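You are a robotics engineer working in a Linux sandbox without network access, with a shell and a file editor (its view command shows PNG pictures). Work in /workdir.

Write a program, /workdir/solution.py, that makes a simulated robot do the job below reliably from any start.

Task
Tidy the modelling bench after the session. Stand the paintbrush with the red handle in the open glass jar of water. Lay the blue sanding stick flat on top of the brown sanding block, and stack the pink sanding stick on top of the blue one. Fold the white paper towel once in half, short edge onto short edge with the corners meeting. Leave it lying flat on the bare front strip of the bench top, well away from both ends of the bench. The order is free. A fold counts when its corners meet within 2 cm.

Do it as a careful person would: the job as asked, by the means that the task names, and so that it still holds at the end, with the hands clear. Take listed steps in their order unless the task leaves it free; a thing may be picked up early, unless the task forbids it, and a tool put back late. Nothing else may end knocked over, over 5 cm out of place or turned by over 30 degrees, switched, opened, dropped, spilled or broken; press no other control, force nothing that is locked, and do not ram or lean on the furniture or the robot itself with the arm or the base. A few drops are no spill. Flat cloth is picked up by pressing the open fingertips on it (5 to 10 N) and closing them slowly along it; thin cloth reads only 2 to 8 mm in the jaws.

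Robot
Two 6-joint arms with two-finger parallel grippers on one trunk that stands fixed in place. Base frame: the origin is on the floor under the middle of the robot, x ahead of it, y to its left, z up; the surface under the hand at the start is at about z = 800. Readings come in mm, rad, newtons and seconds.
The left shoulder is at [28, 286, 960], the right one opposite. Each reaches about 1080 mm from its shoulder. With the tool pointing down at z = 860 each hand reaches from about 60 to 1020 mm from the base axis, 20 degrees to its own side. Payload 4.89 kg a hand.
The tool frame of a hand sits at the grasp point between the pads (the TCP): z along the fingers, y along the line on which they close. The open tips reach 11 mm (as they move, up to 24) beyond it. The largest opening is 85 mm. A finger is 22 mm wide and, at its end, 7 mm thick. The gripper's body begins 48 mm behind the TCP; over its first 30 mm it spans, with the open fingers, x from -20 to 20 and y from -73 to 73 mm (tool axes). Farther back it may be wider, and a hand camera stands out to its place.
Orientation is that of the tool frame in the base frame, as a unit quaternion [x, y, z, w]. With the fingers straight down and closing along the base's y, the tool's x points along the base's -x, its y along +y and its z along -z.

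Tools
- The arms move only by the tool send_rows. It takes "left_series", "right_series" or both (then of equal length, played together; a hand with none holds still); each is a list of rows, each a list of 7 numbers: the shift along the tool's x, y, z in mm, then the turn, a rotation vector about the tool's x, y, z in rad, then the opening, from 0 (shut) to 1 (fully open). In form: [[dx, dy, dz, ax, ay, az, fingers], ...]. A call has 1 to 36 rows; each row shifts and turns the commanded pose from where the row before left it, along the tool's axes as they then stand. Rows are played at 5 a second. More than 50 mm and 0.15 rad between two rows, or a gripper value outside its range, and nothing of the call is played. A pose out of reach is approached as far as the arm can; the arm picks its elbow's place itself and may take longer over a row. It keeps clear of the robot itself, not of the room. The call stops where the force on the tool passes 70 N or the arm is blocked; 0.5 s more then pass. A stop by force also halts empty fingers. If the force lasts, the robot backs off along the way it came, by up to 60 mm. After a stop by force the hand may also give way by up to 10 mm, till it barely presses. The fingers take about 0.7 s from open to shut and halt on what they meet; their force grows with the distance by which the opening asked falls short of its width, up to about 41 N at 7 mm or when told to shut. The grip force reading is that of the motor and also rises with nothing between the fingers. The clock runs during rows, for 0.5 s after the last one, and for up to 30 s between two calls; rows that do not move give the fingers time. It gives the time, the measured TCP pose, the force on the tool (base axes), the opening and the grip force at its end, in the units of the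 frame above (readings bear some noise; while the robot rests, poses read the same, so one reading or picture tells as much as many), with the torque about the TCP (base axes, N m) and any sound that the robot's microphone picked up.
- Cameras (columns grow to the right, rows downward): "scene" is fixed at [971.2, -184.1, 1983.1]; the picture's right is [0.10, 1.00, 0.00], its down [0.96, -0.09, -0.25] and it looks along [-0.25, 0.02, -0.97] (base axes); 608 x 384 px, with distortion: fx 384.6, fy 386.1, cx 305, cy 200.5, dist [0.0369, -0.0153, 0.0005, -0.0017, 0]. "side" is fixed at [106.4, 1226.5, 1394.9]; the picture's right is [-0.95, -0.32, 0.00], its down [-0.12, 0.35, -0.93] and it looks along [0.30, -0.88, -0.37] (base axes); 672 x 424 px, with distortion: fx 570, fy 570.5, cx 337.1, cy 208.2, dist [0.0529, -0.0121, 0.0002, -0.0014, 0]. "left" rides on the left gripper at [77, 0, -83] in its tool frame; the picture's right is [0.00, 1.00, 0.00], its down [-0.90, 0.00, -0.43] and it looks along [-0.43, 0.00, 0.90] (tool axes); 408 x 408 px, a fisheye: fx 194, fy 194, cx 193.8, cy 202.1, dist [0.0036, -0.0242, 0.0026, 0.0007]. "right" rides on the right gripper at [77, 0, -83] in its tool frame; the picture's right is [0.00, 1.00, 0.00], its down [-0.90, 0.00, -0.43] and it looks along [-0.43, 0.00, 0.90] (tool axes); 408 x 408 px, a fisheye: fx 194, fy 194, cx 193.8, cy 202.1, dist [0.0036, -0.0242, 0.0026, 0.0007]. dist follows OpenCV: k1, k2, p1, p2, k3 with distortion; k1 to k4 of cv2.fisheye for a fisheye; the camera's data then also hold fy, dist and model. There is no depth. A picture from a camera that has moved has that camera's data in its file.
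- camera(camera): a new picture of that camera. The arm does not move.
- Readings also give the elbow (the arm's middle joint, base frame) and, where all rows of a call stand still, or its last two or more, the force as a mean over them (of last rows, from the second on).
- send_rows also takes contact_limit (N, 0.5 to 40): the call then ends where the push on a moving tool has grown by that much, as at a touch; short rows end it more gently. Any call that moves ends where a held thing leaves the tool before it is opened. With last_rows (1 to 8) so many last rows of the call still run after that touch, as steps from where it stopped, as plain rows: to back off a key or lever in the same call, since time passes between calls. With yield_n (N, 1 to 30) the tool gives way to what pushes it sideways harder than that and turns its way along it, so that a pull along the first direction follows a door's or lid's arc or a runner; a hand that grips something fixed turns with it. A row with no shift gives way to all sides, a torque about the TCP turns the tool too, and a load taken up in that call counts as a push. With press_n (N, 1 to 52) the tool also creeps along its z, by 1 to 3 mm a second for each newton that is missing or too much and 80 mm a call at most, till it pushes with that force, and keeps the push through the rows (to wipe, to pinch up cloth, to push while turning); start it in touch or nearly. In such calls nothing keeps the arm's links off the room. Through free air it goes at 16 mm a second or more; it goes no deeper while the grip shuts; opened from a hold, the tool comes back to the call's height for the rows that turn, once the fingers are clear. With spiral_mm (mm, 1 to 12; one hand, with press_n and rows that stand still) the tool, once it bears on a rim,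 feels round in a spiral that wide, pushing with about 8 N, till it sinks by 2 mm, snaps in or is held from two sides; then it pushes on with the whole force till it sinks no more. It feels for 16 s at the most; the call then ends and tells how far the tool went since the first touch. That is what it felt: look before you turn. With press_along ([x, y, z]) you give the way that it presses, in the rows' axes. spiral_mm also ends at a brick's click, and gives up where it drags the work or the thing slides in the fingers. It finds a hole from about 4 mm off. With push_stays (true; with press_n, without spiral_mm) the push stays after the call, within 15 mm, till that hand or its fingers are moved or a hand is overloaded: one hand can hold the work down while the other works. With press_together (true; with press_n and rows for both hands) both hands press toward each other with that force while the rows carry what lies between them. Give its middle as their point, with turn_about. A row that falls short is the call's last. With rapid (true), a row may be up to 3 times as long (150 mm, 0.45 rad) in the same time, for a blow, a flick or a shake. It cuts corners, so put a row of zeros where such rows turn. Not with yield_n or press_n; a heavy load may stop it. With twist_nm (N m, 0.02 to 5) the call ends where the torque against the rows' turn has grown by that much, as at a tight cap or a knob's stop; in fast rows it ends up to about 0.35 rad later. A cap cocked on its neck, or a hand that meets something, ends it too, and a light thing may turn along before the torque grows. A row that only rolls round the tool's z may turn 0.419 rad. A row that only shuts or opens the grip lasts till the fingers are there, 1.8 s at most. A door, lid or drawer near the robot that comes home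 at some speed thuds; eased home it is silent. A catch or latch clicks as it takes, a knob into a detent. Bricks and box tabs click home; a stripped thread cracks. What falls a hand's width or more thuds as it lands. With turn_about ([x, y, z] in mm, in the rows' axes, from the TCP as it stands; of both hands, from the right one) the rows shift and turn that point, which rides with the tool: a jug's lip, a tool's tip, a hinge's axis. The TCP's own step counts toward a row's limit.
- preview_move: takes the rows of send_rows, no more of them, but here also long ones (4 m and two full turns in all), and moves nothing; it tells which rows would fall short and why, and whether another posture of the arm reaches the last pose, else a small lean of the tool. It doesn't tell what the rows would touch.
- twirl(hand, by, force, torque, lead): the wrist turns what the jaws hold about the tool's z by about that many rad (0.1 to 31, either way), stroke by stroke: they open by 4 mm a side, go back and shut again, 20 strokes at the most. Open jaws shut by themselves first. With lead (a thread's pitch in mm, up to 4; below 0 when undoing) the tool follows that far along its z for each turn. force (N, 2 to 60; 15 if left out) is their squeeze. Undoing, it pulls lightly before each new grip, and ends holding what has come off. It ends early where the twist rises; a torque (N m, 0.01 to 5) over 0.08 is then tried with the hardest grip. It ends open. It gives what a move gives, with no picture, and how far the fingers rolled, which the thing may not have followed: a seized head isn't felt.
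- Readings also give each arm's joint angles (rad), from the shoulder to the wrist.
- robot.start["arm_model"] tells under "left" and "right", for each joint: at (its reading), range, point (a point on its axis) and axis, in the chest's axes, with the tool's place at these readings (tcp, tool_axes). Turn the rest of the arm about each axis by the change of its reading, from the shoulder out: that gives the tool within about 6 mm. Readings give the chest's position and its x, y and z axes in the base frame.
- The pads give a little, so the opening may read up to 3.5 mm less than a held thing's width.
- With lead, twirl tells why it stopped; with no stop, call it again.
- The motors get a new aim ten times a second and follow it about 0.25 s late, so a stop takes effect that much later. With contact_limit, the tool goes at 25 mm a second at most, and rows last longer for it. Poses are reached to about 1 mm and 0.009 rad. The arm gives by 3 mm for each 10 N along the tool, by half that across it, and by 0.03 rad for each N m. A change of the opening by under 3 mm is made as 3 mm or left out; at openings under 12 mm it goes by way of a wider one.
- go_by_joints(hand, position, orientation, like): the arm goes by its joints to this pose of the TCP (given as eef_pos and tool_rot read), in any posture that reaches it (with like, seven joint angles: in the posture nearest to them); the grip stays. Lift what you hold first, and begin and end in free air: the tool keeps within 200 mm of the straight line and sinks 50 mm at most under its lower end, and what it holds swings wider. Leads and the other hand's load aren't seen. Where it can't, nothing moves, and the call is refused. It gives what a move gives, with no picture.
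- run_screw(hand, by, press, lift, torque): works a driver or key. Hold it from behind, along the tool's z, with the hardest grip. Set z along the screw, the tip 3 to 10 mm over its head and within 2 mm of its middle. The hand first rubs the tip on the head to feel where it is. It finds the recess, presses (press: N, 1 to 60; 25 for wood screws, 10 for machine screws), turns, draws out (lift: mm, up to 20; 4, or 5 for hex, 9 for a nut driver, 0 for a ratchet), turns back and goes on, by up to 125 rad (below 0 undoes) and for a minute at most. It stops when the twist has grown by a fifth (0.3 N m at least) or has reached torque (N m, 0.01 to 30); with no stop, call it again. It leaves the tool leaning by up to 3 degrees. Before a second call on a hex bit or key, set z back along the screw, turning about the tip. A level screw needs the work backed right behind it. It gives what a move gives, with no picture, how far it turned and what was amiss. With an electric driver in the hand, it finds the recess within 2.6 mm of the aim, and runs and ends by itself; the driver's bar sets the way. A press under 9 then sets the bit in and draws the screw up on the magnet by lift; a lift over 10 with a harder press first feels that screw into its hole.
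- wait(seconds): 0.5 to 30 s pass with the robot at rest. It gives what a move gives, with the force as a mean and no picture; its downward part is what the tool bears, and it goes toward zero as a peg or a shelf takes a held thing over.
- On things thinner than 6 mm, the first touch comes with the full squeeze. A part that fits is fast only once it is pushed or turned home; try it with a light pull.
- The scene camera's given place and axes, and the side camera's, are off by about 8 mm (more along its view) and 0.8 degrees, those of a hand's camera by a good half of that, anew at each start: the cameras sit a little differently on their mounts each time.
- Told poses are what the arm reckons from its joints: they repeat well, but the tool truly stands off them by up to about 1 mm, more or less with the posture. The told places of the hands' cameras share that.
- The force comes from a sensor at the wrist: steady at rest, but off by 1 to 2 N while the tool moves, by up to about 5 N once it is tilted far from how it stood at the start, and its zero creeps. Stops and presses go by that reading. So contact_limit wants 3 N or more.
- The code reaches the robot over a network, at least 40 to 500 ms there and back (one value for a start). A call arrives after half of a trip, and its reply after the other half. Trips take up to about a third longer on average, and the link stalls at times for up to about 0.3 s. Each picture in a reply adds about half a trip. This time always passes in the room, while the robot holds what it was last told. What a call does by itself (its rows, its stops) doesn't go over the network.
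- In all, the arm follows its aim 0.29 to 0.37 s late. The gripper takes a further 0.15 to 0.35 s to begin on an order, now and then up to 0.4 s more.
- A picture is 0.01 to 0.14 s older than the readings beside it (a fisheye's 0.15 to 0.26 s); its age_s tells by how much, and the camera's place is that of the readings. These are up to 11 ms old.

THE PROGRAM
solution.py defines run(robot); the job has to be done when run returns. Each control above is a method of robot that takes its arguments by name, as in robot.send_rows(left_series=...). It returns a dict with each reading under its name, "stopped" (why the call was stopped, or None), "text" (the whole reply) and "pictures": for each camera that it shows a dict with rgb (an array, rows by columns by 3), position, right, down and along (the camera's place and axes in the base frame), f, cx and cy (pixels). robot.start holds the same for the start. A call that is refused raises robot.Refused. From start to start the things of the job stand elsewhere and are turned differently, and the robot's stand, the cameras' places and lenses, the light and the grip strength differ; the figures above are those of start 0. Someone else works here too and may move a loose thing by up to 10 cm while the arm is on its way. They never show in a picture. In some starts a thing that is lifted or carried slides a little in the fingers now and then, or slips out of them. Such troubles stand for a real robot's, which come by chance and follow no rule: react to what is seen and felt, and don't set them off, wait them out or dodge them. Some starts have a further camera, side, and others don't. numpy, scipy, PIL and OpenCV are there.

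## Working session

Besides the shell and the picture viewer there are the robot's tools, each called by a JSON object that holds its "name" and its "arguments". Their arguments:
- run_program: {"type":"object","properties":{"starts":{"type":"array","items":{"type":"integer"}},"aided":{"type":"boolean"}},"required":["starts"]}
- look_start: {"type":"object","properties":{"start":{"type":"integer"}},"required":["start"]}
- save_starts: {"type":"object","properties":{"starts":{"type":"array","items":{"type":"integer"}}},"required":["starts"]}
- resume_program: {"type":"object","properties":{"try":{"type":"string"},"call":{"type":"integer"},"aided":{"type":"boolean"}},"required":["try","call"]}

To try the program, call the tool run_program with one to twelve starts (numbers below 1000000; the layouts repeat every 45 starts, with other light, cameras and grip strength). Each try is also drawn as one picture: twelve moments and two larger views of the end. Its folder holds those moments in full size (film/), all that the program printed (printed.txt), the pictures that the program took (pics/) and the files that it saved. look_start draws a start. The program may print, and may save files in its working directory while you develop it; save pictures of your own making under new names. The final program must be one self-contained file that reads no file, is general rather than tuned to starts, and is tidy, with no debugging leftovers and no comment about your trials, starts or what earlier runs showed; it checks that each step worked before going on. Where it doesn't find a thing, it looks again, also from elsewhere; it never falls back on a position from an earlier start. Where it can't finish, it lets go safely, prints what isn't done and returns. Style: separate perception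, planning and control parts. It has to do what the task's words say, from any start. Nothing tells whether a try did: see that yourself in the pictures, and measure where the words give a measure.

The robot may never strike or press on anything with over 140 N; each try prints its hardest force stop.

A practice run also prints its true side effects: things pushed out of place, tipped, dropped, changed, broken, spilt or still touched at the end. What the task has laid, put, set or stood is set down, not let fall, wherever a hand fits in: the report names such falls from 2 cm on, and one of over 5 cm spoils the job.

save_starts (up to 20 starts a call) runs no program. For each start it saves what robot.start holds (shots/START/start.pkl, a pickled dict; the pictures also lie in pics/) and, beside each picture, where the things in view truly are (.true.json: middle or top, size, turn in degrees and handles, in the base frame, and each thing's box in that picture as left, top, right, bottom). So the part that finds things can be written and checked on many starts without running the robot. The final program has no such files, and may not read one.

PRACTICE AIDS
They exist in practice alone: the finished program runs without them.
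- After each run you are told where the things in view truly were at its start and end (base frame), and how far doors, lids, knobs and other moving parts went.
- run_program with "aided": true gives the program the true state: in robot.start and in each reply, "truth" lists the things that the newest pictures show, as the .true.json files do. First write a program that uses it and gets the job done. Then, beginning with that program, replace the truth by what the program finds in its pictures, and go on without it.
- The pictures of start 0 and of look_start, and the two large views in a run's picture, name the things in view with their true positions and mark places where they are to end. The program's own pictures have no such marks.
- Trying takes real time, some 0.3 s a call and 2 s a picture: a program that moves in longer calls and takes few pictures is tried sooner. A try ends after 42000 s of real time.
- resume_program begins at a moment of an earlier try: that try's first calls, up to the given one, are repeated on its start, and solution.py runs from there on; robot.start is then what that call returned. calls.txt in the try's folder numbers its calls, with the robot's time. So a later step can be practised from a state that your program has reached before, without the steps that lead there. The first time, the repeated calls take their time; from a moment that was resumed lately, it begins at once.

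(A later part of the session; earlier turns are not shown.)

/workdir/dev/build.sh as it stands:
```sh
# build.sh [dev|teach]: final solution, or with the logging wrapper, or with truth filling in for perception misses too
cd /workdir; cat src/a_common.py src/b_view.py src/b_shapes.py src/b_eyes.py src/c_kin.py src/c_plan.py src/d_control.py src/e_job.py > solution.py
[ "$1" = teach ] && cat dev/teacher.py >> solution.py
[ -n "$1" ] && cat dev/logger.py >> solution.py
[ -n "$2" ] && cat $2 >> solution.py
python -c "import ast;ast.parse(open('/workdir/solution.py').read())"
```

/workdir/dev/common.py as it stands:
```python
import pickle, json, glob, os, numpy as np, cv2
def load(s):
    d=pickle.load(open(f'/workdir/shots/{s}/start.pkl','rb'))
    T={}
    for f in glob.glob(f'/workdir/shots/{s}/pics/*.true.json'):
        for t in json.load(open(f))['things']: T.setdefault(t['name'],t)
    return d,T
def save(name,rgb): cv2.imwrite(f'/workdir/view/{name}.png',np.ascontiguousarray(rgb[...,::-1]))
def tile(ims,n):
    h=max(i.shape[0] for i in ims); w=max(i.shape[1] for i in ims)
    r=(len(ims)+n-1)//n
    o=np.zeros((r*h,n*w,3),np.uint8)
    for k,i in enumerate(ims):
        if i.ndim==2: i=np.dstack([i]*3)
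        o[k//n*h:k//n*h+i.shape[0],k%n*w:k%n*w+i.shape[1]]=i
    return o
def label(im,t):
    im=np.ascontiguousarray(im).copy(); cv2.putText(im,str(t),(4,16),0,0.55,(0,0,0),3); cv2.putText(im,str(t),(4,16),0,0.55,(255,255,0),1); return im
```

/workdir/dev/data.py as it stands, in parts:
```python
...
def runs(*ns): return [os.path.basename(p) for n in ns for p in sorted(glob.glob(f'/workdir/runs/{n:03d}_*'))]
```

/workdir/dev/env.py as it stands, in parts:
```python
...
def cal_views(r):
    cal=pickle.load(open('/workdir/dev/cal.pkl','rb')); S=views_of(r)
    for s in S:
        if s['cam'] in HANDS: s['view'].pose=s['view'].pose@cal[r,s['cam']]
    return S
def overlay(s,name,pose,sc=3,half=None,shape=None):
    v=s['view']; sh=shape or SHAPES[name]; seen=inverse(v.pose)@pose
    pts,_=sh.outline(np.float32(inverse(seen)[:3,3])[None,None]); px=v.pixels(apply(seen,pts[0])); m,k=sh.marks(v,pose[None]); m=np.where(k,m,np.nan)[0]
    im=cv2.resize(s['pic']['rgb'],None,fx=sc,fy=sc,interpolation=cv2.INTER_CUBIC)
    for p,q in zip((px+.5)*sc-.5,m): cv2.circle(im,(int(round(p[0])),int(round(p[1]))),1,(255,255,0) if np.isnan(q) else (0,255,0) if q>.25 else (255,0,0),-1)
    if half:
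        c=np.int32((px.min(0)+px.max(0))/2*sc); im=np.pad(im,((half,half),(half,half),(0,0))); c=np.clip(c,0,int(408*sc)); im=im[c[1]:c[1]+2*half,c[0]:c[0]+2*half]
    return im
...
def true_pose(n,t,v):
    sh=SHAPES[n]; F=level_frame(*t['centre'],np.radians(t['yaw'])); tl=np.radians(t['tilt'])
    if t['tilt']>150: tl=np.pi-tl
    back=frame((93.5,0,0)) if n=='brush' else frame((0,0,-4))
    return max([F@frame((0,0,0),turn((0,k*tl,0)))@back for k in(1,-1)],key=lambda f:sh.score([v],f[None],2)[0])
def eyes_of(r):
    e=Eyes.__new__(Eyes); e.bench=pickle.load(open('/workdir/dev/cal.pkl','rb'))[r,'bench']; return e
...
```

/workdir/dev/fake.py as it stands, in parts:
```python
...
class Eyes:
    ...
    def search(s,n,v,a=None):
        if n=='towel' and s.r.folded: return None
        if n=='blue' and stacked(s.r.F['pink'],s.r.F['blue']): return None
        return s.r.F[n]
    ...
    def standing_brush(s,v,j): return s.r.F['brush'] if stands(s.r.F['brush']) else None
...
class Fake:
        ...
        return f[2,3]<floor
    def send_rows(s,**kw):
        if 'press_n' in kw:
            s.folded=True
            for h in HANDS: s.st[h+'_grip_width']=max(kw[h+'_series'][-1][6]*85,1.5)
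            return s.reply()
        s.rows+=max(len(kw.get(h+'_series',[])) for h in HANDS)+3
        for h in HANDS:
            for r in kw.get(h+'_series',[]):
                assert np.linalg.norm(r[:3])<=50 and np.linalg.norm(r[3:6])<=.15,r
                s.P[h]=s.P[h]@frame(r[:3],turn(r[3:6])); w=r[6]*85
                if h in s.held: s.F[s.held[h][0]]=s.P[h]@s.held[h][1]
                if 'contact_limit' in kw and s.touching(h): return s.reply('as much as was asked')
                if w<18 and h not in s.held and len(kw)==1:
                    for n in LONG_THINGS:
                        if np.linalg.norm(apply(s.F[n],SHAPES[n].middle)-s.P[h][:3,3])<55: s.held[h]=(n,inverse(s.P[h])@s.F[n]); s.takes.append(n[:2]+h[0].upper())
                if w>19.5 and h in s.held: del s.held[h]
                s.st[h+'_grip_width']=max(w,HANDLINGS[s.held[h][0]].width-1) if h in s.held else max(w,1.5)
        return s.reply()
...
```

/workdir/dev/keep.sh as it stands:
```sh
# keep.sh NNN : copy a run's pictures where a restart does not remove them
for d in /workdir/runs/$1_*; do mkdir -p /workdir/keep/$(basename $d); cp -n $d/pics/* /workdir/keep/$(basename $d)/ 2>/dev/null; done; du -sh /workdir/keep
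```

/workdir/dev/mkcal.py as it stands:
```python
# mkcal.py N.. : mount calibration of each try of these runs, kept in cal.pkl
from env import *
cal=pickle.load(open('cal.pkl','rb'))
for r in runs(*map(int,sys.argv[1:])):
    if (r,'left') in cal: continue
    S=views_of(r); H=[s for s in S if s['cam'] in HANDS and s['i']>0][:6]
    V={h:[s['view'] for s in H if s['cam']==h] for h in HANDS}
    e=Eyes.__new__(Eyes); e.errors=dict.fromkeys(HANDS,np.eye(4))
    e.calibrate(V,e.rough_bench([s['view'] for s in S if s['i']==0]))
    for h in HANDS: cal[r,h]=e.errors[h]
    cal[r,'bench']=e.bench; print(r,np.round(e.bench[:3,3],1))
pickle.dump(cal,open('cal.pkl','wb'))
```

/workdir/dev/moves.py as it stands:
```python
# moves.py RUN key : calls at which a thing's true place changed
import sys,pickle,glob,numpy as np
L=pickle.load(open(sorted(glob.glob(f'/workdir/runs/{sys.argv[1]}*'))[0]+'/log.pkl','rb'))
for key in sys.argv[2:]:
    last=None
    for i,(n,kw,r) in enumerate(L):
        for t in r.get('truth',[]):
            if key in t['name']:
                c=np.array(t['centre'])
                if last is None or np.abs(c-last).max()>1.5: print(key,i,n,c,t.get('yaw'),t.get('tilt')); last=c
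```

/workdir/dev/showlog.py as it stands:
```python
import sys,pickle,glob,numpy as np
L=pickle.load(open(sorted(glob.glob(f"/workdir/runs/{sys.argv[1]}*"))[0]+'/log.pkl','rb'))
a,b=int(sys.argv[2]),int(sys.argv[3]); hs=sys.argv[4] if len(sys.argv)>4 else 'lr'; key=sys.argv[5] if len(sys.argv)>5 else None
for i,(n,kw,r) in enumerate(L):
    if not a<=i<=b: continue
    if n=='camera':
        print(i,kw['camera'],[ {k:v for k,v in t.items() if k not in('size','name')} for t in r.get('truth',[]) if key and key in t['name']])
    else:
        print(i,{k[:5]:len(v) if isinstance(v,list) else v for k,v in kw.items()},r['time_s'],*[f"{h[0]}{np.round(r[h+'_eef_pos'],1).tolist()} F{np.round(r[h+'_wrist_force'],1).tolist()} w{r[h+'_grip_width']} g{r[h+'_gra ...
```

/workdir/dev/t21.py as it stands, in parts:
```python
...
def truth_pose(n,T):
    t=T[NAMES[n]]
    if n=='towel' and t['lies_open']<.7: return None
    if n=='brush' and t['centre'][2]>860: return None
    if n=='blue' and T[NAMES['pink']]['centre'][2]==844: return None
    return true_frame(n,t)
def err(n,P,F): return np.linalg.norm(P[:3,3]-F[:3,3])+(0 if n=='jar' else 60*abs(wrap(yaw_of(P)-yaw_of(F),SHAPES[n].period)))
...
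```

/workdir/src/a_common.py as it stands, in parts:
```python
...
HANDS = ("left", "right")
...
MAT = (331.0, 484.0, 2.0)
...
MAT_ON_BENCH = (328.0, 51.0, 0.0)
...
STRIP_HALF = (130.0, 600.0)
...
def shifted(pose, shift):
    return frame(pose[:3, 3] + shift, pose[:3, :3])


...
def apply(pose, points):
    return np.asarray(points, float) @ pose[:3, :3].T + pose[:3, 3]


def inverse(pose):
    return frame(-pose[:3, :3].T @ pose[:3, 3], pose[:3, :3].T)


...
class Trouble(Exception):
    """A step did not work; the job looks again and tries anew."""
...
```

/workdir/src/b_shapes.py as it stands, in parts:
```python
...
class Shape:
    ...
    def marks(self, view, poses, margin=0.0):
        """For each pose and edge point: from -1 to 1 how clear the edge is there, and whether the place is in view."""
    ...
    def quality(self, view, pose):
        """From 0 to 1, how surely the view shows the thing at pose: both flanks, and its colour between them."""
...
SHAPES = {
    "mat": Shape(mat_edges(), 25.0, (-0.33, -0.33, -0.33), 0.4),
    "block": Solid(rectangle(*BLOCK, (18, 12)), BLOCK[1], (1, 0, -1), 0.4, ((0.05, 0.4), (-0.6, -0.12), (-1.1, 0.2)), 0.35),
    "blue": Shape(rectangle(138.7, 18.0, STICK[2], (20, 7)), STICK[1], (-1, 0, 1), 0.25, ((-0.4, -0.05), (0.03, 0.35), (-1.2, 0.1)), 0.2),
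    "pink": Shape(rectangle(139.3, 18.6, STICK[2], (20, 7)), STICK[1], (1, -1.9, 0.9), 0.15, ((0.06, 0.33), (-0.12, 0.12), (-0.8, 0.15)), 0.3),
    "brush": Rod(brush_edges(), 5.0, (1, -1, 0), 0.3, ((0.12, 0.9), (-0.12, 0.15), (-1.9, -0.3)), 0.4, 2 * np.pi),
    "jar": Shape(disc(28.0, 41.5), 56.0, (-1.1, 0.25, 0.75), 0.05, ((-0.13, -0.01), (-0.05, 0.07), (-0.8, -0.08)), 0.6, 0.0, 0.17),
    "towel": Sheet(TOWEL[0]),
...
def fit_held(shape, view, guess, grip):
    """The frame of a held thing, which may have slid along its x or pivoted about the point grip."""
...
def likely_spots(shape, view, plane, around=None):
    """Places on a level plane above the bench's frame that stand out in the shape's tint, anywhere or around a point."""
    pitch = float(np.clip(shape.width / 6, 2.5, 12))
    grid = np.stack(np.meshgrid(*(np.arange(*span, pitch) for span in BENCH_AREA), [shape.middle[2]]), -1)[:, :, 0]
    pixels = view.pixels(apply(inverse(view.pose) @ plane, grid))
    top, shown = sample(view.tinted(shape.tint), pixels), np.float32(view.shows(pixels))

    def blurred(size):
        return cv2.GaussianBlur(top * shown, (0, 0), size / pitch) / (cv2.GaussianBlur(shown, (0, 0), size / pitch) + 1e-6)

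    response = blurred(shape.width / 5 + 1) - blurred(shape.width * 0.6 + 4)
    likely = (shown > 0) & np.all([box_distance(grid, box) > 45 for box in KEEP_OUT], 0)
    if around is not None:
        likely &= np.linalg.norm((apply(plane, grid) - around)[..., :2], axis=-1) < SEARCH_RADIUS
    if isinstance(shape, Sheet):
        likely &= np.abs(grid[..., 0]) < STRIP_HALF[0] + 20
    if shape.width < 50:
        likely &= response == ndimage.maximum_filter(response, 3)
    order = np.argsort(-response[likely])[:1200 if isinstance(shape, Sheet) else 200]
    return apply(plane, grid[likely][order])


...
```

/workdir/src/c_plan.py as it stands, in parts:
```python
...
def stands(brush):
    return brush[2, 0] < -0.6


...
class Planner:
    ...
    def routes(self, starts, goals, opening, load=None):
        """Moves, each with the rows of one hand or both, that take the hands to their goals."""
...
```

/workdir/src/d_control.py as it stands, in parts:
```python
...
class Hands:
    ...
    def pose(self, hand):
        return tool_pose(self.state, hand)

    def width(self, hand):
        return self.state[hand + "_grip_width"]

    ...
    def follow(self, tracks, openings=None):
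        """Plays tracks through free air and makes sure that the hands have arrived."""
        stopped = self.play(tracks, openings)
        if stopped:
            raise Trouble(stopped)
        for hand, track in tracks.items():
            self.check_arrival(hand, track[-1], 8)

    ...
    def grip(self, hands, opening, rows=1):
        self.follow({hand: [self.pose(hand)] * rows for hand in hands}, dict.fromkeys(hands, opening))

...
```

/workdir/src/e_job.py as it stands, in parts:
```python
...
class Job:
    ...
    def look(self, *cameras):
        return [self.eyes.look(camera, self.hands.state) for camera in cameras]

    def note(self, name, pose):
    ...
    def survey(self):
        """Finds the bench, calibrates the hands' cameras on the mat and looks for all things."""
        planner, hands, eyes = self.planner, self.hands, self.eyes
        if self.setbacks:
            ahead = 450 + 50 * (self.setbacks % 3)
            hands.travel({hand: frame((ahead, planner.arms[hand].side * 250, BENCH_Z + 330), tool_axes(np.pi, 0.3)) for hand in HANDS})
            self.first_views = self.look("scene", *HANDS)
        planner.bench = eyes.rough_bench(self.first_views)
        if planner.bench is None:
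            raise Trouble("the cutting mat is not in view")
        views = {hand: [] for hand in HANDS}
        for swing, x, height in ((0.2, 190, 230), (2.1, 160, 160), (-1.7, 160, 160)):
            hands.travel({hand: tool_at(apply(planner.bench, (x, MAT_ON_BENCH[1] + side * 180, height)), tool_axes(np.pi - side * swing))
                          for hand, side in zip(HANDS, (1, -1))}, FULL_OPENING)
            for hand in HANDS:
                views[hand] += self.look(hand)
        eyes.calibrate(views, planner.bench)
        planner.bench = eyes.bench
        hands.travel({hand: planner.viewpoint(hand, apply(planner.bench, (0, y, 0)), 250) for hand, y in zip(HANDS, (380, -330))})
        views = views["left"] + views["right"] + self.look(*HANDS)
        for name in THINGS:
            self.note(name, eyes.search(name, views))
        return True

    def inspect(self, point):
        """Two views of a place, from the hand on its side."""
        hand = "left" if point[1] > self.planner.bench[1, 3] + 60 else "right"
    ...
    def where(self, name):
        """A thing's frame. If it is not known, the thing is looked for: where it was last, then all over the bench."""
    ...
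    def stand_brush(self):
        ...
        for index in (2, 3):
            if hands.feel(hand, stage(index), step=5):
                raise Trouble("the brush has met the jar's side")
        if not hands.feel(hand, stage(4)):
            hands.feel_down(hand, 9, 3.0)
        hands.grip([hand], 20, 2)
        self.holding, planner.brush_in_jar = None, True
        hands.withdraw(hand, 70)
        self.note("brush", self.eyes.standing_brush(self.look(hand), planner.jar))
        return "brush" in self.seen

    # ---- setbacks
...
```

```bash
cd /workdir; python - <<'E'
def sub(f,a,b):
    s=open(f).read(); assert s.count(a)==1,(f,a,s.count(a)); open(f,'w').write(s.replace(a,b))
f='src/b_shapes.py'
sub(f,'''    if isinstance(shape, Sheet):
        likely &= np.abs(grid[..., 0]) < STRIP_HALF[0] + 20
    if shape.width < 50:
        likely &= response == ndimage.maximum_filter(response, 3)
    order = np.argsort(-response[likely])[:1200 if isinstance(shape, Sheet) else 200]
    return apply(plane, grid[likely][order])
''','''    if shape.contrast < 0.1:  # so faint a thing shows only against the bare bench, and may be outdone by clutter
        return apply(plane, grid[likely & (np.abs(grid[..., 0]) < MAT_ON_BENCH[0] - MAT[0] / 2)])
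    if shape.width < 50:
        likely &= response == ndimage.maximum_filter(response, 3)
    return apply(plane, grid[likely][np.argsort(-response[likely])[:200]])
''')
sub(f,'(-0.05, 0.07), (-0.8, -0.08))','(-0.05, 0.07), (-0.62, -0.08))')
sub('src/e_job.py','''            self.note(name, eyes.search(name, views))
        return True
''','''            self.note(name, eyes.search(name, views))
        with suppress(Lost):
            self.where("jar")  # no hand may go low before this obstacle is known
        return True
''')
E
cd dev; cat > t38.py <<'E'
from t21 import *
for r in runs(*map(int,sys.argv[2:])):
    S=[s for s in cal_views(r) if s['cam'] in HANDS and s['i']>0]; e=eyes_of(r); o=[]; n=sys.argv[1]; t0=time.time()
    P=e.search(n,[s['view'] for s in S[:8]]); o.append(f"{'NONE' if P is None else round(err(n,P,truth_pose(n,S[7]['truth'])),1)} ({time.time()-t0:.0f}s)"); k=8
    while k<len(S)-1:
        a,b=S[k],S[k+1]; k+=1
        if not(a['cam']==b['cam'] and b['i']==a['i']+2 and min(x['state'][x['cam']+'_grip_width'] for x in(a,b))>80): continue
        k+=1; place=(a['view'].tool[:3,3]+b['view'].tool[:3,3])/2
        F=truth_pose(n,b['truth']); P=e.search(n,[a['view'],b['view']],place)
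        d=999 if F is None else np.linalg.norm((apply(F,SHAPES[n].middle)-place)[:2]); q=lambda P:[round(float(SHAPES[n].quality(x['view'],P)),2) for x in(a,b)]
        if P is None:
            if d<170: o.append(f"{a['i']}:MISSED(d{d:.0f})")
        elif F is None or err(n,P,F)>8: o.append(f"{a['i']}:FALSE{np.round(P[:3,3]).astype(int)}q{q(P)}")
        elif d<100: o.append(f'{err(n,P,F):.1f}{q(P)}')
    print(r[4:],*o,flush=True)
E
(python t38.py jar 12 19 > g1.txt & python t38.py jar 20 > g2.txt; wait); cat g1.txt g2.txt
```

```text
start0 0.7 (1s) 0.5[0.43, 0.32] 0.3[0.54, 0.36]
start10 1.1 (1s) 1.7[0.16, 0.38] 1.1[0.21, 0.5]
start2 0.8 (1s) 1.4[0.47, 0.51] 1.1[0.51, 0.53]
start28 1.4 (1s) 1.5[0.32, 0.46] 0.8[0.31, 0.36]
start3 2.0 (1s) 2.6[0.4, 0.36] 1.9[0.33, 0.39]
start5 1.0 (1s) 1.0[0.39, 0.3] 1.1[0.41, 0.31]
start1 2.5 (1s) 1.4[0.38, 0.46] 2.4[0.48, 0.45]
start11 1.0 (1s) 0.8[0.43, 0.35] 1.1[0.44, 0.44]
start13 0.9 (1s) 0.4[0.32, 0.4] 0.7[0.26, 0.43]
start14 1.4 (1s) 1.8[0.35, 0.25] 1.4[0.43, 0.23]
start16 2.1 (1s) 1.1[0.43, 0.37] 1.2[0.51, 0.46]
start7 1.1 (1s) 0.8[0.22, 0.39] 1.2[0.23, 0.49]
start1047 0.5 (1s) 108:MISSED(d15) 1.0[0.46, 0.23]
start1052 1.1 (1s) 0.4[0.42, 0.35] 1.2[0.51, 0.35]
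start1053 1.0 (1s) 0.5[0.31, 0.36] 0.4[0.34, 0.46]
start1055 1.3 (1s) 0.8[0.42, 0.31] 1.2[0.45, 0.4]
start1059 0.4 (1s) 0.5[0.45, 0.42] 1.3[0.45, 0.42] 0.8[0.46, 0.44]
start1062 0.4 (1s) 0.3[0.44, 0.3] 0.4[0.53, 0.29]
start1065 0.7 (1s) 0.6[0.58, 0.63] 0.6[0.47, 0.37] 1.0[0.42, 0.39]
start1066 0.8 (1s) 0.9[0.44, 0.37] 0.4[0.51, 0.35]
```

```bash
cd /workdir; python - <<'E'
def sub(f,a,b):
    s=open(f).read(); assert s.count(a)==1,(f,a,s.count(a)); open(f,'w').write(s.replace(a,b))
f='src/e_job.py'
sub(f,'''        self.where("jar")
        if stands(self.where("brush")):''','''        if planner.brush_in_jar and self.brush_stands(self.inspect(planner.jar[:3, 3])):
            return True
        self.where("jar")
        if stands(self.where("brush")):''')
sub(f,'''        self.note("brush", self.eyes.standing_brush(self.look(hand), planner.jar))
        return "brush" in self.seen
''','''        return self.brush_stands(self.look(hand))

    def brush_stands(self, views):
        self.note("brush", self.eyes.standing_brush(views, self.planner.jar))
        return "brush" in self.seen
''')
E
cd dev; (python t38.py towel 12 19 > g1.txt & python t38.py towel 20 > g2.txt; wait); cat g1.txt g2.txt | tr '\n' '|'; cat t22.py
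```

```text
start0 1.0 (10s)|start10 2.5 (10s)|start2 1.4 (10s) 69:MISSED(d15) 73:MISSED(d15)|start28 1.0 (11s)|start3 2.3 (10s)|start5 1.4 (11s)|start1 1.6 (11s)|start11 1.0 (10s)|start13 0.2 (11s)|start14 1.1 (10s)|start16 0.1 (9s)|start7 0.7 (9s)|start1047 0.4 (10s)|start1052 1.2 (10s)|start1053 1.2 (10s)|start1055 1.5 (10s)|start1059 1.2 (11s)|start1062 0.7 (10s)|start1065 1.4 (9s)|start1066 0.6 (10s)|from t21 import *
for r in runs(12):
    S=[s for s in cal_views(r) if s['cam'] in HANDS and s['i']>0]; e=eyes_of(r); o=[]
    for a,b in zip(S[8:],S[9:]):
        if b['i']==a['i']+1 or (a['cam']==b['cam'] and b['i']==a['i']+2 and a['state']['right_grip_width']>80):
            t=b['truth']['paper towel']; V=[a['view'],b['view']]
            if np.linalg.norm(a['view'].tool[:2,3]-t['centre'][:2])>120: continue
            F=truth_pose('towel',b['truth'])
            if F is not None:
                P=e.track('towel',V,F@level_frame(6,-4,0,.02)); d=None if P is None else np.round((inverse(F)@P)[:2,3],1)
                o.append(f"{a['i']} open {d} q{P is not None and [round(float(SHAPES['towel'].quality(v,P)),2) for v in V]} asfolded {e.folded_towel(V,F) is not None}")
            else:
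                G=level_frame(e.bench[0,3],t['centre'][1],800,.06); P=e.folded_towel(V,G)
                o.append(f"{a['i']} folded {P is not None and [round(float(max(Sheet(L).quality(v,P) for L in range(97,135,6))),2) for v in V]}")
    print(r[9:],' | '.join(o))
```

```bash
cd /workdir; cat > dev/x_fault.py <<'E'

_CAP=400
class Job(Job):
    def survey(s):
        ok=super().survey(); s.mode=int(abs(s.hands.robot.start['right_eef_pos'][1])*10)%2 if _MODE is None else _MODE
        s.rng=np.random.default_rng(int(abs(s.hands.robot.start['pictures']['scene']['position'][0])*10)); s.dropped=set()
        if s.mode==0:
            for n in list(s.seen):
                a=s.rng.uniform(0,6.28); d=s.rng.uniform(25,100)*np.array([np.cos(a),np.sin(a),0])
                s.note(n,shifted(s.seen[n],d)); print('shift',n,np.int32(d[:2]),end='; ')
            print()
        else:
            H=s.hands; plain=H.travel
            def travel(goals,opening=None,load=None):
                if load is None or s.holding[1] in s.dropped: return plain(goals,opening,load)
                s.dropped.add(s.holding[1]); (h,),=[list(goals)]
                tr=s.planner.routes({k:H.pose(k) for k in HANDS},goals,H.width(h),load)[0][h]; k=int(len(tr)*s.rng.uniform(.25,.9)); w=H.asked[h]
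                H.follow({h:tr[:k]}); H.grip([h],30); H.grip([h],w); print('drop',s.holding[1],np.int32(H.pose(h)[:3,3]),'call',len(H.robot.log)); raise Trouble('the held thing left the tool')
            H.travel=travel
        return ok
    def recover(s):
        print('   at call',len(s.hands.robot.log)-1); super().recover()
E
(cat dev/x_fault.py; echo "_MODE=0") > dev/x_fault0.py; (cat dev/x_fault.py; echo "_MODE=1") > dev/x_fault1.py; sh dev/build.sh dev dev/x_fault0.py
cd dev; (python fake.py $(seq 0 22) > f1.txt &  python fake.py $(seq 23 44) > f2.txt; wait); cat f1.txt f2.txt | grep -c "The bench is tidy"; grep -h -E "Setback|FATAL|Not done" f1.txt f2.txt | cut -c1-250
```

```text
45
```

{"name": "run_program", "arguments": {"starts": [1067,1068,1069,1070], "aided": true}}

```text
start 1067: the program ran to its end; ended at 414 s after 197 calls; force stops 0; side effects: none; picture: runs/021_start1067/film.png
truly, at the start (base frame, mm): wide brush middle [467.0, -248.0, 804.0], turned -86.0 degrees; rinse jar middle [495.0, -416.0, 837.0], turned -83.0 degrees; medium sanding stick middle [579.0, 337.0, 804.0], turned -58.0 degrees; coarse sanding block middle [705.0, -144.0, 817.0], turned -130.0 degrees; fine sanding stick middle [407.0, 423.0, 804.0], turned -155.0 degrees; paper towel middle [520.0, 0.0, 801.0], its own corners [[386.0, -86.0, 803.0], [664.0, -69.0, 804.0], [655.0, 86.0, 800.0], [376.0, 69.0, 803.0]], 100% lying open; bench front top [495.0, -50.0, 800.0], turned -90.0 degrees; twin booster model middle [753.0, 46.0, 818.0], turned -126.0 degrees; display base middle [730.0, -325.0, 810.0], turned -90.0 degrees; black clamp handle middle [775.0, 305.0, 807.0], turned to -0.0 degrees (shut 0.0, open 40.0); unpainted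 model wing middle [700.0, 375.0, 802.0], turned -95.0 degrees; spring clamp middle [787.0, 317.0, 807.0], turned -52.0 degrees; round brush middle [751.0, -444.0, 804.0], turned 4.0 degrees; flat sandpaper middle [806.0, 301.0, 800.0], its own corners [[779.0, 316.0, 800.0], [801.0, 271.0, 800.0], [832.0, 286.0, 800.0], [810.0, 331.0, 800.0]], 100% lying open; curled sandpaper middle [810.0, 23.0, 804.0], its own corners [[810.0, 52.0, 802.0], [784.0, 12.0, 802.0], [811.0, -6.0, 802.0], [837.0, 35.0, 802.0]], 100% lying open; fine brush middle [760.0, -477.0, 804.0], turned 7.0 degrees
truly, at the end (base frame, mm): wide brush middle [513.0, -434.0, 883.0], turned 135.0 degrees; rinse jar middle [495.0, -416.0, 837.0], turned -83.0 degrees; medium sanding stick middle [704.0, -139.0, 836.0], turned -129.0 degrees; coarse sanding block middle [708.0, -140.0, 817.0], turned -130.0 degrees; fine sanding stick middle [705.0, -140.0, 844.0], turned 51.0 degrees; paper towel middle [517.0, -1.0, 801.0], its own corners [[453.0, -78.0, 804.0], [448.0, -78.0, 800.0], [448.0, 77.0, 800.0], [453.0, 76.0, 804.0]], 52% lying open; bench front top [495.0, -50.0, 800.0], turned -90.0 degrees; stirring stick middle [665.0, 470.0, 801.0], turned -87.0 degrees; vice jaw middle [432.0, -840.0, 850.0], slid to 0.0 (shut 0.0, open 80.0); vice screw bar middle [345.0, -840.0, 846.0], turned to 0.0 degrees (shut 0.0, open 200.0); coarse sanding stick middle [725.0, 520.0, 804.0], turned -93.0 degrees; unpainted model wing middle [700.0, 375.0, 802.0], turned -95.0 degrees; fine brush middle [760.0, -477.0, 804.0], turned 7.0 degrees; round brush middle [751.0, -444.0, 804.0], turned 4.0 degrees
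truly, parts that move: black clamp handle turns from 0 (shut) to 40 (open) degrees: -0 at the start, -0 to -0 on the way, -0 at the end; booth fan switch turns from -13 (shut) to 13 (open) degrees: -13 at the start, -13 to -13 on the way, -13 at the end; booth light switch turns from -13 (shut) to 13 (open) degrees: -13 at the start, -13 to -13 on the way, -13 at the end; vice jaw slides from 0 (shut) to 80 (open) mm: 0 at the start, 0 to 0 on the way, 0 at the end; vice screw bar turns from 0 (shut) to 200 (open) degrees: 0 at the start, 0 to 0 on the way, 0 at the end; shaker switch turns from -13 (shut) to 13 (open) degrees: -13 at the start, -13 to -13 on the way, -13 at the end
shift blue [ 6 26]; shift pink [-17 -44]; shift block [-15  25]; shift towel [68 -2]; shift brush [50  5]; shift jar [59 -9]; 
Setback: the blue sanding stick is not where it was
   at call 15
Setback: the sanding block is not where it was
   at call 33
Setback: the pink sanding stick is not where it was
   at call 69
Setback: the paper towel is not where it was
   at call 97
Setback: the red brush is not where it was
   at call 123
Setback: the jar is not where it was
   at call 143
The bench is tidy.
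real 2253 cpu 38

start 1068: the program ran to its end; ended at 408 s after 197 calls; force stops 0; side effects: none; picture: runs/021_start1068/film.png
truly, at the start (base frame, mm): wide brush middle [321.0, -373.0, 804.0], turned -93.0 degrees; rinse jar middle [517.0, -266.0, 837.0], turned 75.0 degrees; medium sanding stick middle [454.0, 448.0, 804.0], turned -71.0 degrees; coarse sanding block middle [755.0, -193.0, 817.0], turned 168.0 degrees; fine sanding stick middle [343.0, 90.0, 804.0], turned -84.0 degrees; paper towel middle [470.0, -50.0, 801.0], its own corners [[336.0, -136.0, 803.0], [614.0, -119.0, 804.0], [605.0, 36.0, 800.0], [326.0, 19.0, 803.0]], 100% lying open; bench front top [445.0, -100.0, 800.0], turned -90.0 degrees; twin booster model middle [703.0, -4.0, 818.0], turned -126.0 degrees; display base middle [680.0, -375.0, 810.0], turned -90.0 degrees; round brush middle [701.0, -494.0, 804.0], turned 4.0 degrees; fine brush middle [710.0, -527.0, 804.0], turned 7.0 degrees; booth fan switch middle [703.0, -586.0, 831.0], turned to -13.0 degrees (shut -13.0, open 13.0); curled sandpaper middle [760.0, -27.0, 804.0], its own corners [[760.0, 2.0, 802.0], [734.0, -38.0, 802.0], [761.0, -56.0, 802.0], [787.0, -15.0, 802.0]], 100% lying open; black clamp handle middle [725.0, 255.0, 807.0], turned to -0.0 degrees (shut 0.0, open 40.0)
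truly, at the end (base frame, mm): wide brush middle [552.0, -266.0, 883.0], turned 177.0 degrees; rinse jar middle [527.0, -265.0, 837.0], turned 75.0 degrees; medium sanding stick middle [755.0, -194.0, 836.0], turned 168.0 degrees; coarse sanding block middle [755.0, -193.0, 817.0], turned 168.0 degrees; fine sanding stick middle [754.0, -192.0, 844.0], turned 167.0 degrees; paper towel middle [467.0, -51.0, 801.0], its own corners [[403.0, -128.0, 804.0], [398.0, -128.0, 800.0], [399.0, 27.0, 800.0], [403.0, 26.0, 804.0]], 51% lying open; bench front top [445.0, -100.0, 800.0], turned -90.0 degrees; paint shaker plug middle [450.0, 753.0, 880.0], turned 0.0 degrees; reflector lamp plug middle [565.0, 753.0, 880.0], turned 0.0 degrees; paint shaker cord middle [566.0, 654.0, 807.0]; stirring stick middle [615.0, 420.0, 801.0], turned -87.0 degrees; shaker switch middle [698.0, 516.0, 832.0], turned to -13.0 degrees (shut -13.0, open 13.0); reflector lamp cord middle [608.0, 709.0, 809.0]; coarse sanding stick middle [675.0, 470.0, 804.0], turned -93.0 degrees; round brush middle [701.0, -494.0, 804.0], turned 4.0 degrees; fine brush middle [710.0, -527.0, 804.0], turned 7.0 degrees
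truly, parts that move: booth fan switch turns from -13 (shut) to 13 (open) degrees: -13 at the start, -13 to -13 on the way, -13 at the end; black clamp handle turns from 0 (shut) to 40 (open) degrees: -0 at the start, -0 to -0 on the way, -0 at the end; booth light switch turns from -13 (shut) to 13 (open) degrees: -13 at the start, -13 to -13 on the way, -13 at the end; shaker switch turns from -13 (shut) to 13 (open) degrees: -13 at the start, -13 to -13 on the way, -13 at the end; shaker jar holder turns from -50 (shut) to 50 (open) degrees: 0 at the start, 0 to 0 on the way, 0 at the end; vice jaw slides from 0 (shut) to 80 (open) mm: 0 at the start, 0 to 0 on the way, 0 at the end; vice screw bar turns from 0 (shut) to 200 (open) degrees: 0 at the start, 0 to 0 on the way, 0 at the end
shift blue [ 57 -43]; shift pink [-24  25]; shift block [15 58]; shift towel [82 43]; shift brush [-36  59]; shift jar [ 16 -86]; 
Setback: the blue sanding stick is not where it was
   at call 15
Setback: the sanding block is not where it was
   at call 33
Setback: the pink sanding stick is not where it was
   at call 67
Setback: the paper towel is not where it was
   at call 97
Setback: the red brush is not where it was
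   at call 123
Setback: the jar is not where it was
   at call 143
The bench is tidy.
real 2311 cpu 38

start 1069: the program ran to its end; ended at 551 s after 235 calls; force stops 0; side effects: none; picture: runs/021_start1069/film.png
truly, at the start (base frame, mm): wide brush middle [469.0, -388.0, 804.0], turned 156.0 degrees; rinse jar middle [593.0, -197.0, 837.0], turned -20.0 degrees; medium sanding stick middle [596.0, 252.0, 804.0], turned 93.0 degrees; coarse sanding block middle [807.0, -191.0, 817.0], turned -164.0 degrees; fine sanding stick middle [509.0, 436.0, 804.0], turned -57.0 degrees; paper towel middle [570.0, 0.0, 801.0], its own corners [[436.0, -86.0, 803.0], [714.0, -69.0, 804.0], [705.0, 86.0, 800.0], [426.0, 69.0, 803.0]], 100% lying open; bench front top [545.0, -50.0, 800.0], turned -90.0 degrees; display base middle [780.0, -325.0, 810.0], turned -90.0 degrees
truly, at the end (base frame, mm): wide brush middle [628.0, -203.0, 883.0], turned -160.0 degrees; rinse jar middle [605.0, -212.0, 837.0], turned -15.0 degrees; medium sanding stick middle [822.0, -205.0, 836.0], turned 8.0 degrees; coarse sanding block middle [824.0, -191.0, 817.0], turned -164.0 degrees; fine sanding stick middle [798.0, -192.0, 842.0], turned 15.0 degrees; paper towel middle [565.0, -2.0, 802.0], its own corners [[506.0, -85.0, 804.0], [502.0, -79.0, 800.0], [499.0, 76.0, 800.0], [496.0, 70.0, 804.0]], 48% lying open; bench front top [545.0, -50.0, 800.0], turned -90.0 degrees; vice screw bar middle [395.0, -840.0, 846.0], turned to 0.0 degrees (shut 0.0, open 200.0); vice jaw middle [482.0, -840.0, 850.0], slid to 0.0 (shut 0.0, open 80.0); paint shaker cord middle [666.0, 704.0, 807.0]; stirring stick middle [715.0, 470.0, 801.0], turned -87.0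 degrees
truly, parts that move: black clamp handle turns from 0 (shut) to 40 (open) degrees: -0 at the start, -0 to -0 on the way, -0 at the end; booth fan switch turns from -13 (shut) to 13 (open) degrees: -13 at the start, -13 to -13 on the way, -13 at the end; booth light switch turns from -13 (shut) to 13 (open) degrees: -13 at the start, -13 to -13 on the way, -13 at the end; vice screw bar turns from 0 (shut) to 200 (open) degrees: 0 at the start, 0 to 0 on the way, 0 at the end; vice jaw slides from 0 (shut) to 80 (open) mm: 0 at the start, 0 to 0 on the way, 0 at the end; shaker switch turns from -13 (shut) to 13 (open) degrees: -13 at the start, -13 to -13 on the way, -13 at the end; shaker jar holder turns from -50 (shut) to 50 (open) degrees: 0 at the start, 0 to 0 on the way, 0 at the end
shift blue [ -7 -24]; shift pink [-7 74]; shift block [-46  12]; shift towel [ -4 -29]; shift brush [16 77]; shift jar [-97   7]; 
Setback: the blue sanding stick is not where it was
   at call 15
Setback: the sanding block is not where it was
   at call 35
Setback: the pink sanding stick is not where it was
   at call 69
Setback: the paper towel is not where it was
   at call 116
Setback: the red brush is not where it was
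   at call 142
Setback: the jar is not where it was
   at call 162
The bench is tidy.
real 2937 cpu 41

start 1070: the program ran to its end; ended at 445 s after 216 calls; force stops 0; side effects: none; picture: runs/021_start1070/film.png
truly, at the start (base frame, mm): wide brush middle [581.0, -504.0, 804.0], turned 160.0 degrees; rinse jar middle [671.0, -294.0, 837.0], turned -19.0 degrees; medium sanding stick middle [456.0, 196.0, 804.0], turned 164.0 degrees; coarse sanding block middle [851.0, -154.0, 817.0], turned -180.0 degrees; fine sanding stick middle [499.0, 382.0, 804.0], turned -24.0 degrees; paper towel middle [570.0, 0.0, 801.0], its own corners [[436.0, -86.0, 803.0], [714.0, -69.0, 804.0], [705.0, 86.0, 800.0], [426.0, 69.0, 803.0]], 100% lying open; bench front top [545.0, -50.0, 800.0], turned -90.0 degrees; booth fan switch middle [804.0, -536.0, 831.0], turned to -13.0 degrees (shut -13.0, open 13.0); display base middle [780.0, -325.0, 810.0], turned -90.0 degrees; round brush middle [801.0, -444.0, 804.0], turned 4.0 degrees; fine brush middle [810.0, -477.0, 804.0], turned 7.0 degrees; twin booster model middle [803.0, 46.0, 818.0], turned -126.0 degrees
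truly, at the end (base frame, mm): wide brush middle [696.0, -290.0, 883.0], turned -168.0 degrees; rinse jar middle [671.0, -294.0, 837.0], turned -19.0 degrees; medium sanding stick middle [847.0, -168.0, 836.0], turned 164.0 degrees; coarse sanding block middle [855.0, -156.0, 817.0], turned 179.0 degrees; fine sanding stick middle [848.0, -152.0, 842.0], turned -1.0 degrees; paper towel middle [568.0, -2.0, 802.0], its own corners [[507.0, -83.0, 804.0], [503.0, -79.0, 800.0], [501.0, 76.0, 800.0], [500.0, 72.0, 804.0]], 47% lying open; bench front top [545.0, -50.0, 800.0], turned -90.0 degrees; paint shaker plug middle [550.0, 803.0, 880.0], turned 0.0 degrees; vice screw bar middle [395.0, -840.0, 846.0], turned to 0.0 degrees (shut 0.0, open 200.0); vice jaw middle [482.0, -840.0, 850.0], slid to 0.0 (shut 0.0, open 80.0); paint shaker cord middle [666.0, 704.0, 807.0]; stirring stick middle [715.0, 470.0, 801.0], turned -87.0 degrees; reflector lamp plug middle [665.0, 803.0, 880.0], turned 0.0 degrees
truly, parts that move: booth fan switch turns from -13 (shut) to 13 (open) degrees: -13 at the start, -13 to -13 on the way, -13 at the end; black clamp handle turns from 0 (shut) to 40 (open) degrees: -0 at the start, -0 to -0 on the way, -0 at the end; booth light switch turns from -13 (shut) to 13 (open) degrees: -13 at the start, -13 to -13 on the way, -13 at the end; vice screw bar turns from 0 (shut) to 200 (open) degrees: 0 at the start, 0 to 0 on the way, 0 at the end; vice jaw slides from 0 (shut) to 80 (open) mm: 0 at the start, 0 to 0 on the way, 0 at the end; shaker switch turns from -13 (shut) to 13 (open) degrees: -13 at the start, -13 to -13 on the way, -13 at the end; turntable plate turns from 0 (shut) to 360 (open) degrees: 0 at the start, 0 to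 0 on the way, 0 at the end
shift blue [  7 -24]; shift pink [-57  77]; shift block [-21  63]; shift towel [ 45 -17]; shift brush [-18  37]; shift jar [-60  78]; 
Setback: the blue sanding stick is not where it was
   at call 15
Setback: the sanding block is not where it was
   at call 35
Setback: the pink sanding stick is not where it was
   at call 69
Setback: the paper towel is not where it was
   at call 117
Setback: the red brush is not where it was
   at call 143
Setback: the jar is not where it was
   at call 163
The bench is tidy.
real 2403 cpu 38
```

```bash
cd /workdir; sh dev/keep.sh 021; cd dev; python mkcal.py 21 > /dev/null; for r in 1069 1070; do python moves.py 021_start$r 'medium' 'fine sanding' 'block' 'rinse' | cut -c1-100 | awk '{printf "%s | ", $0} END {print ""}' | sed 's/send_rows //g'; done; python moves.py 021_start1068 rinse; python moves.py 021_start1067 block
```

```text
310M	/workdir/keep
medium 0 start [596. 252. 804.] 93.0 0 | medium 32 [596. 252. 834.] 94.0 0 | medium 34 [ 774. -109.  892.] -164.0 0 | medium 36 [546. 170. 830.] 0.0 0 | medium 37 [545. 168. 818.] 0.0 1 | medium 38 [546. 169. 804.] 0.0 0 | medium 56 [545. 168. 834.] 0.0 0 | medium 58 [ 822. -119.  890.] 17.0 0 | medium 60 [ 806. -189.  861.] 16.0 0 | medium 62 [ 806. -191.  851.] 16.0 0 | medium 63 [ 806. -191.  836.] 16.0 0 | medium 106 [ 810. -195.  853.] 9.0 18 | medium 108 [ 805. -200.  853.] 1.0 21 | medium 109 [ 821. -205.  837.] 8.0 5 | fine sanding 0 start [509. 436. 804.] -57.0 0 | fine sanding 83 [511. 437. 804.] -57.0 0 | fine sanding 84 [510. 437. 834.] -57.0 0 | fine sanding 86 [545. 172. 829.] -136.0 0 | fine sanding 88 [544. 172. 818.] -135.0 0 | fine sanding 89 [544. 172. 804.] -135.0 0 | fine sanding 102 [545. 172. 834.] -136.0 0 | fine sanding 104 [ 774.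 -245.  902.] 15.0 29 | fine sanding 106 [ 797. -193.  873.] 15.0 29 | fine sanding 108 [ 796. -193.  860.] 15.0 22 | fine sanding 109 [ 797. -193.  847.] 15.0 10 | fine sanding 110 [ 798. -192.  842.] 15.0 20 | block 0 start [ 807. -191.  817.] -164.0 0 | block 107 camera [ 809. -191.  817.] -164.0 0 | block 108 [ 811. -190.  817.] -165.0 0 | block 109 [ 824. -191.  817.] -164.0 0 | rinse 0 start [ 593. -197.  837.] -20.0 0 | rinse 163 [ 600. -203.  837.] -21.0 0 | rinse 165 [ 605. -212.  837.] -15.0 0 | 
medium 0 start [456. 196. 804.] 164.0 0 | medium 32 [457. 196. 835.] 163.0 0 | medium 34 [ 867. -154.  886.] -180.0 0 | medium 36 [ 731. -138.  806.] -143.0 180 | medium 56 [ 731. -139.  836.] -144.0 180 | medium 58 [ 886. -218.  894.] -180.0 178 | medium 60 [ 849. -156.  863.] -180.0 177 | medium 62 [ 850. -154.  852.] -180.0 177 | medium 63 [ 851. -154.  836.] -180.0 180 | medium 109 [ 848. -155.  850.] 180.0 165 | medium 110 [ 845. -164.  844.] 167.0 169 | medium 111 [ 844. -174.  841.] 157.0 173 | medium 112 [ 847. -168.  836.] 164.0 180 | fine sanding 0 start [499. 382. 804.] -24.0 0 | fine sanding 84 [499. 383. 834.] -24.0 0 | fine sanding 86 [547. 170. 826.] -135.0 0 | fine sanding 88 [547. 170. 815.] -135.0 1 | fine sanding 89 [546. 170. 804.] -135.0 0 | fine sanding 103 [546. 170. 834.] -136.0 0 | fine sanding 105 [ 811. -115.  902.] -1.0 18 | fine sanding 107 [ 847. -154.  873.] -1.0 18 | fine sanding 109 [ 847. -154.  862.] 0.0 18 | fine sanding 110 [ 846. -154.  858.] 0.0 15 | fine sanding 111 [ 847. -154.  853.] 0.0 10 | fine sanding 112 [ 848. -152.  842.] -1.0 15 | block 0 start [ 851. -154.  817.] -180.0 0 | block 110 [ 854. -153.  817.] 179.0 0 | block 111 [ 855. -156.  817.] 179.0 0 | rinse 0 start [ 671. -294.  837.] -19.0 0 | 
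rinse 0 start [ 517. -266.  837.] 75.0 0
rinse 146 send_rows [ 523. -265.  837.] 75.0 0
rinse 147 send_rows [ 525. -265.  837.] 75.0 0
rinse 148 send_rows [ 527. -265.  837.] 75.0 0
block 0 start [ 705. -144.  817.] -130.0 0
block 61 send_rows [ 706. -143.  821.] -130.0 5
block 62 send_rows [ 708. -140.  817.] -130.0 0
```

```bash
cd /workdir/dev; python showlog.py 021_start1069 101 112 r | cut -c1-130; python showlog.py 021_start1070 33 37 r | cut -c1-190; python showlog.py 021_start1070 103 113 r | cut -c1-130; cat > t39.py <<'E'
from t19 import *
ims=[]
for r,n,calls in (('021_start1069','pink',(103,105,107)),('021_start1070','pink',(104,106,108)),('021_start1067','blue',(55,57,59))):
    S={s['i']:s for s in cal_views(r)}; sh=SHAPES[n]; g=None
    for i in calls:
        i=min(S,key=lambda k:abs(k-i)); s=S[i]; v=s['view']; T=true_pose(n,s['truth'][NAMES[n]],v)
        if g is None: g=inverse(T)@v.tool; g0=g
        G0=v.tool@inverse(g); G=fit_held(sh,v,G0,apply(g,(0,0,23))*(1,0,0)); g=inverse(G)@v.tool
        f=lambda X:(lambda d:(np.round(d[0,3],1),np.round(Rotation.from_matrix(d[:3,:3]).as_rotvec()[1],2)))(g0@inverse(v.tool)@X)
        print(r,i,'fit',*f(G),'true',*f(T),'tool tilt %.2f'%np.arccos(-v.tool[2,2]),[round(float(sh.marks(v,X[None],1.5)[0].mean()),2) for X in(G,T)])
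        ims.append(label(overlay(s,n,G,1.1),f'{r[-4:]} {i}'))
save('sheet',tile(ims,3))
E
python t39.py
```

```text
101 {'right': 3} 238.1 r[550.7, 177.4, 825.1] F[-0.1, -0.2, 0.8] w16.4 g17.0  
102 {'right': 5} 240.1 r[550.9, 177.7, 855.0] F[0.0, -0.2, -0.9] w16.4 g18.1  
103 right []
104 {'right': 33} 248.2 r[756.9, -249.4, 916.4] F[2.1, 0.1, -0.8] w16.4 g16.5  
105 right []
106 {'right': 6} 251.0 r[779.9, -197.7, 886.8] F[2.3, 0.0, 0.6] w16.4 g17.5  
107 right []
108 {'right': 3} 253.1 r[778.9, -197.8, 874.9] F[2.3, 0.8, 0.0] w16.4 g17.4  
109 {'right': 12, 'conta': 3.5} 255.8 r[779.1, -198.0, 864.0] F[1.8, 0.6, 6.0] w16.4 g17.3 stopped in row 9 (right hand): the forc
110 {'right': 1} 258.2 r[778.9, -197.7, 866.6] F[2.3, 0.8, -0.3] w34.4 g0.0  
111 {'right': 5} 260.1 r[779.4, -198.7, 930.9] F[1.9, 0.2, -0.2] w60.1 g0.2  
112 right []
33 right []
34 {'right': 25} 95.5 r[867.9, -153.3, 909.1] F[-0.2, 0.0, 0.3] w15.5 g21.1  
35 right []
36 {'right': 27} 98.0 r[690.6, -154.2, 915.7] F[-0.2, 0.1, 0.3] w9.9 g0.0 stopped in row 8 (right hand): the held thing left the tool; the comma 
37 {'right': 1} 99.6 r[690.7, -154.1, 915.8] F[0.4, 0.3, 0.4] w35.3 g0.1  
103 {'right': 5} 219.2 r[556.1, 180.4, 854.5] F[0.0, 0.0, -0.1] w15.5 g20.9  
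104 right []
105 {'right': 22} 224.5 r[789.6, -114.2, 917.4] F[-0.1, 1.5, -0.6] w15.5 g21.2  
106 right []
107 {'right': 6} 226.7 r[825.6, -153.3, 888.1] F[-0.2, 1.3, -0.1] w15.5 g21.4  
108 right []
109 {'right': 3} 228.2 r[825.3, -153.3, 877.2] F[-0.4, 1.0, -0.4] w15.5 g21.0  
110 {'right': 12, 'conta': 3.5} 229.8 r[824.9, -153.4, 873.9] F[-0.2, 0.9, 0.1] w15.5 g20.5 stopped in row 5 (right hand): the for
111 {'right': 7, 'conta': 6.0} 231.6 r[825.7, -153.5, 869.4] F[0.1, 1.0, -0.6] w15.5 g21.0 stopped in row 6 (right hand): the forc
112 {'right': 1} 233.0 r[825.7, -153.5, 869.5] F[0.1, 0.8, -0.8] w34.1 g0.1  
113 {'right': 5} 234.8 r[825.1, -153.3, 939.8] F[0.2, 1.0, -0.7] w59.5 g0.1  
021_start1069 103 fit -0.0 0.0 true -0.0 0.0 tool tilt 0.01 [0.37, 0.32]
021_start1069 105 fit -1.0 -0.0 true 0.1 -0.01 tool tilt 0.50 [0.62, 0.59]
021_start1069 107 fit -1.0 0.02 true 0.4 0.01 tool tilt 0.52 [0.76, 0.73]
021_start1070 104 fit 2.2 0.32 true 0.0 -0.0 tool tilt 0.01 [0.47, 0.34]
021_start1070 106 fit 2.2 0.32 true 0.2 0.01 tool tilt 0.33 [0.58, 0.59]
021_start1070 108 fit 2.2 0.33 true 0.3 0.01 tool tilt 0.33 [0.62, 0.66]
021_start1067 56 fit 3.0 0.47 true 0.0 0.0 tool tilt 0.00 [0.43, 0.36]
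021_start1067 56 fit 3.0 0.47 true 0.0 0.0 tool tilt 0.00 [0.43, 0.36]
021_start1067 58 fit 3.0 0.47 true 0.2 -0.0 tool tilt 0.45 [0.56, 0.65]
```

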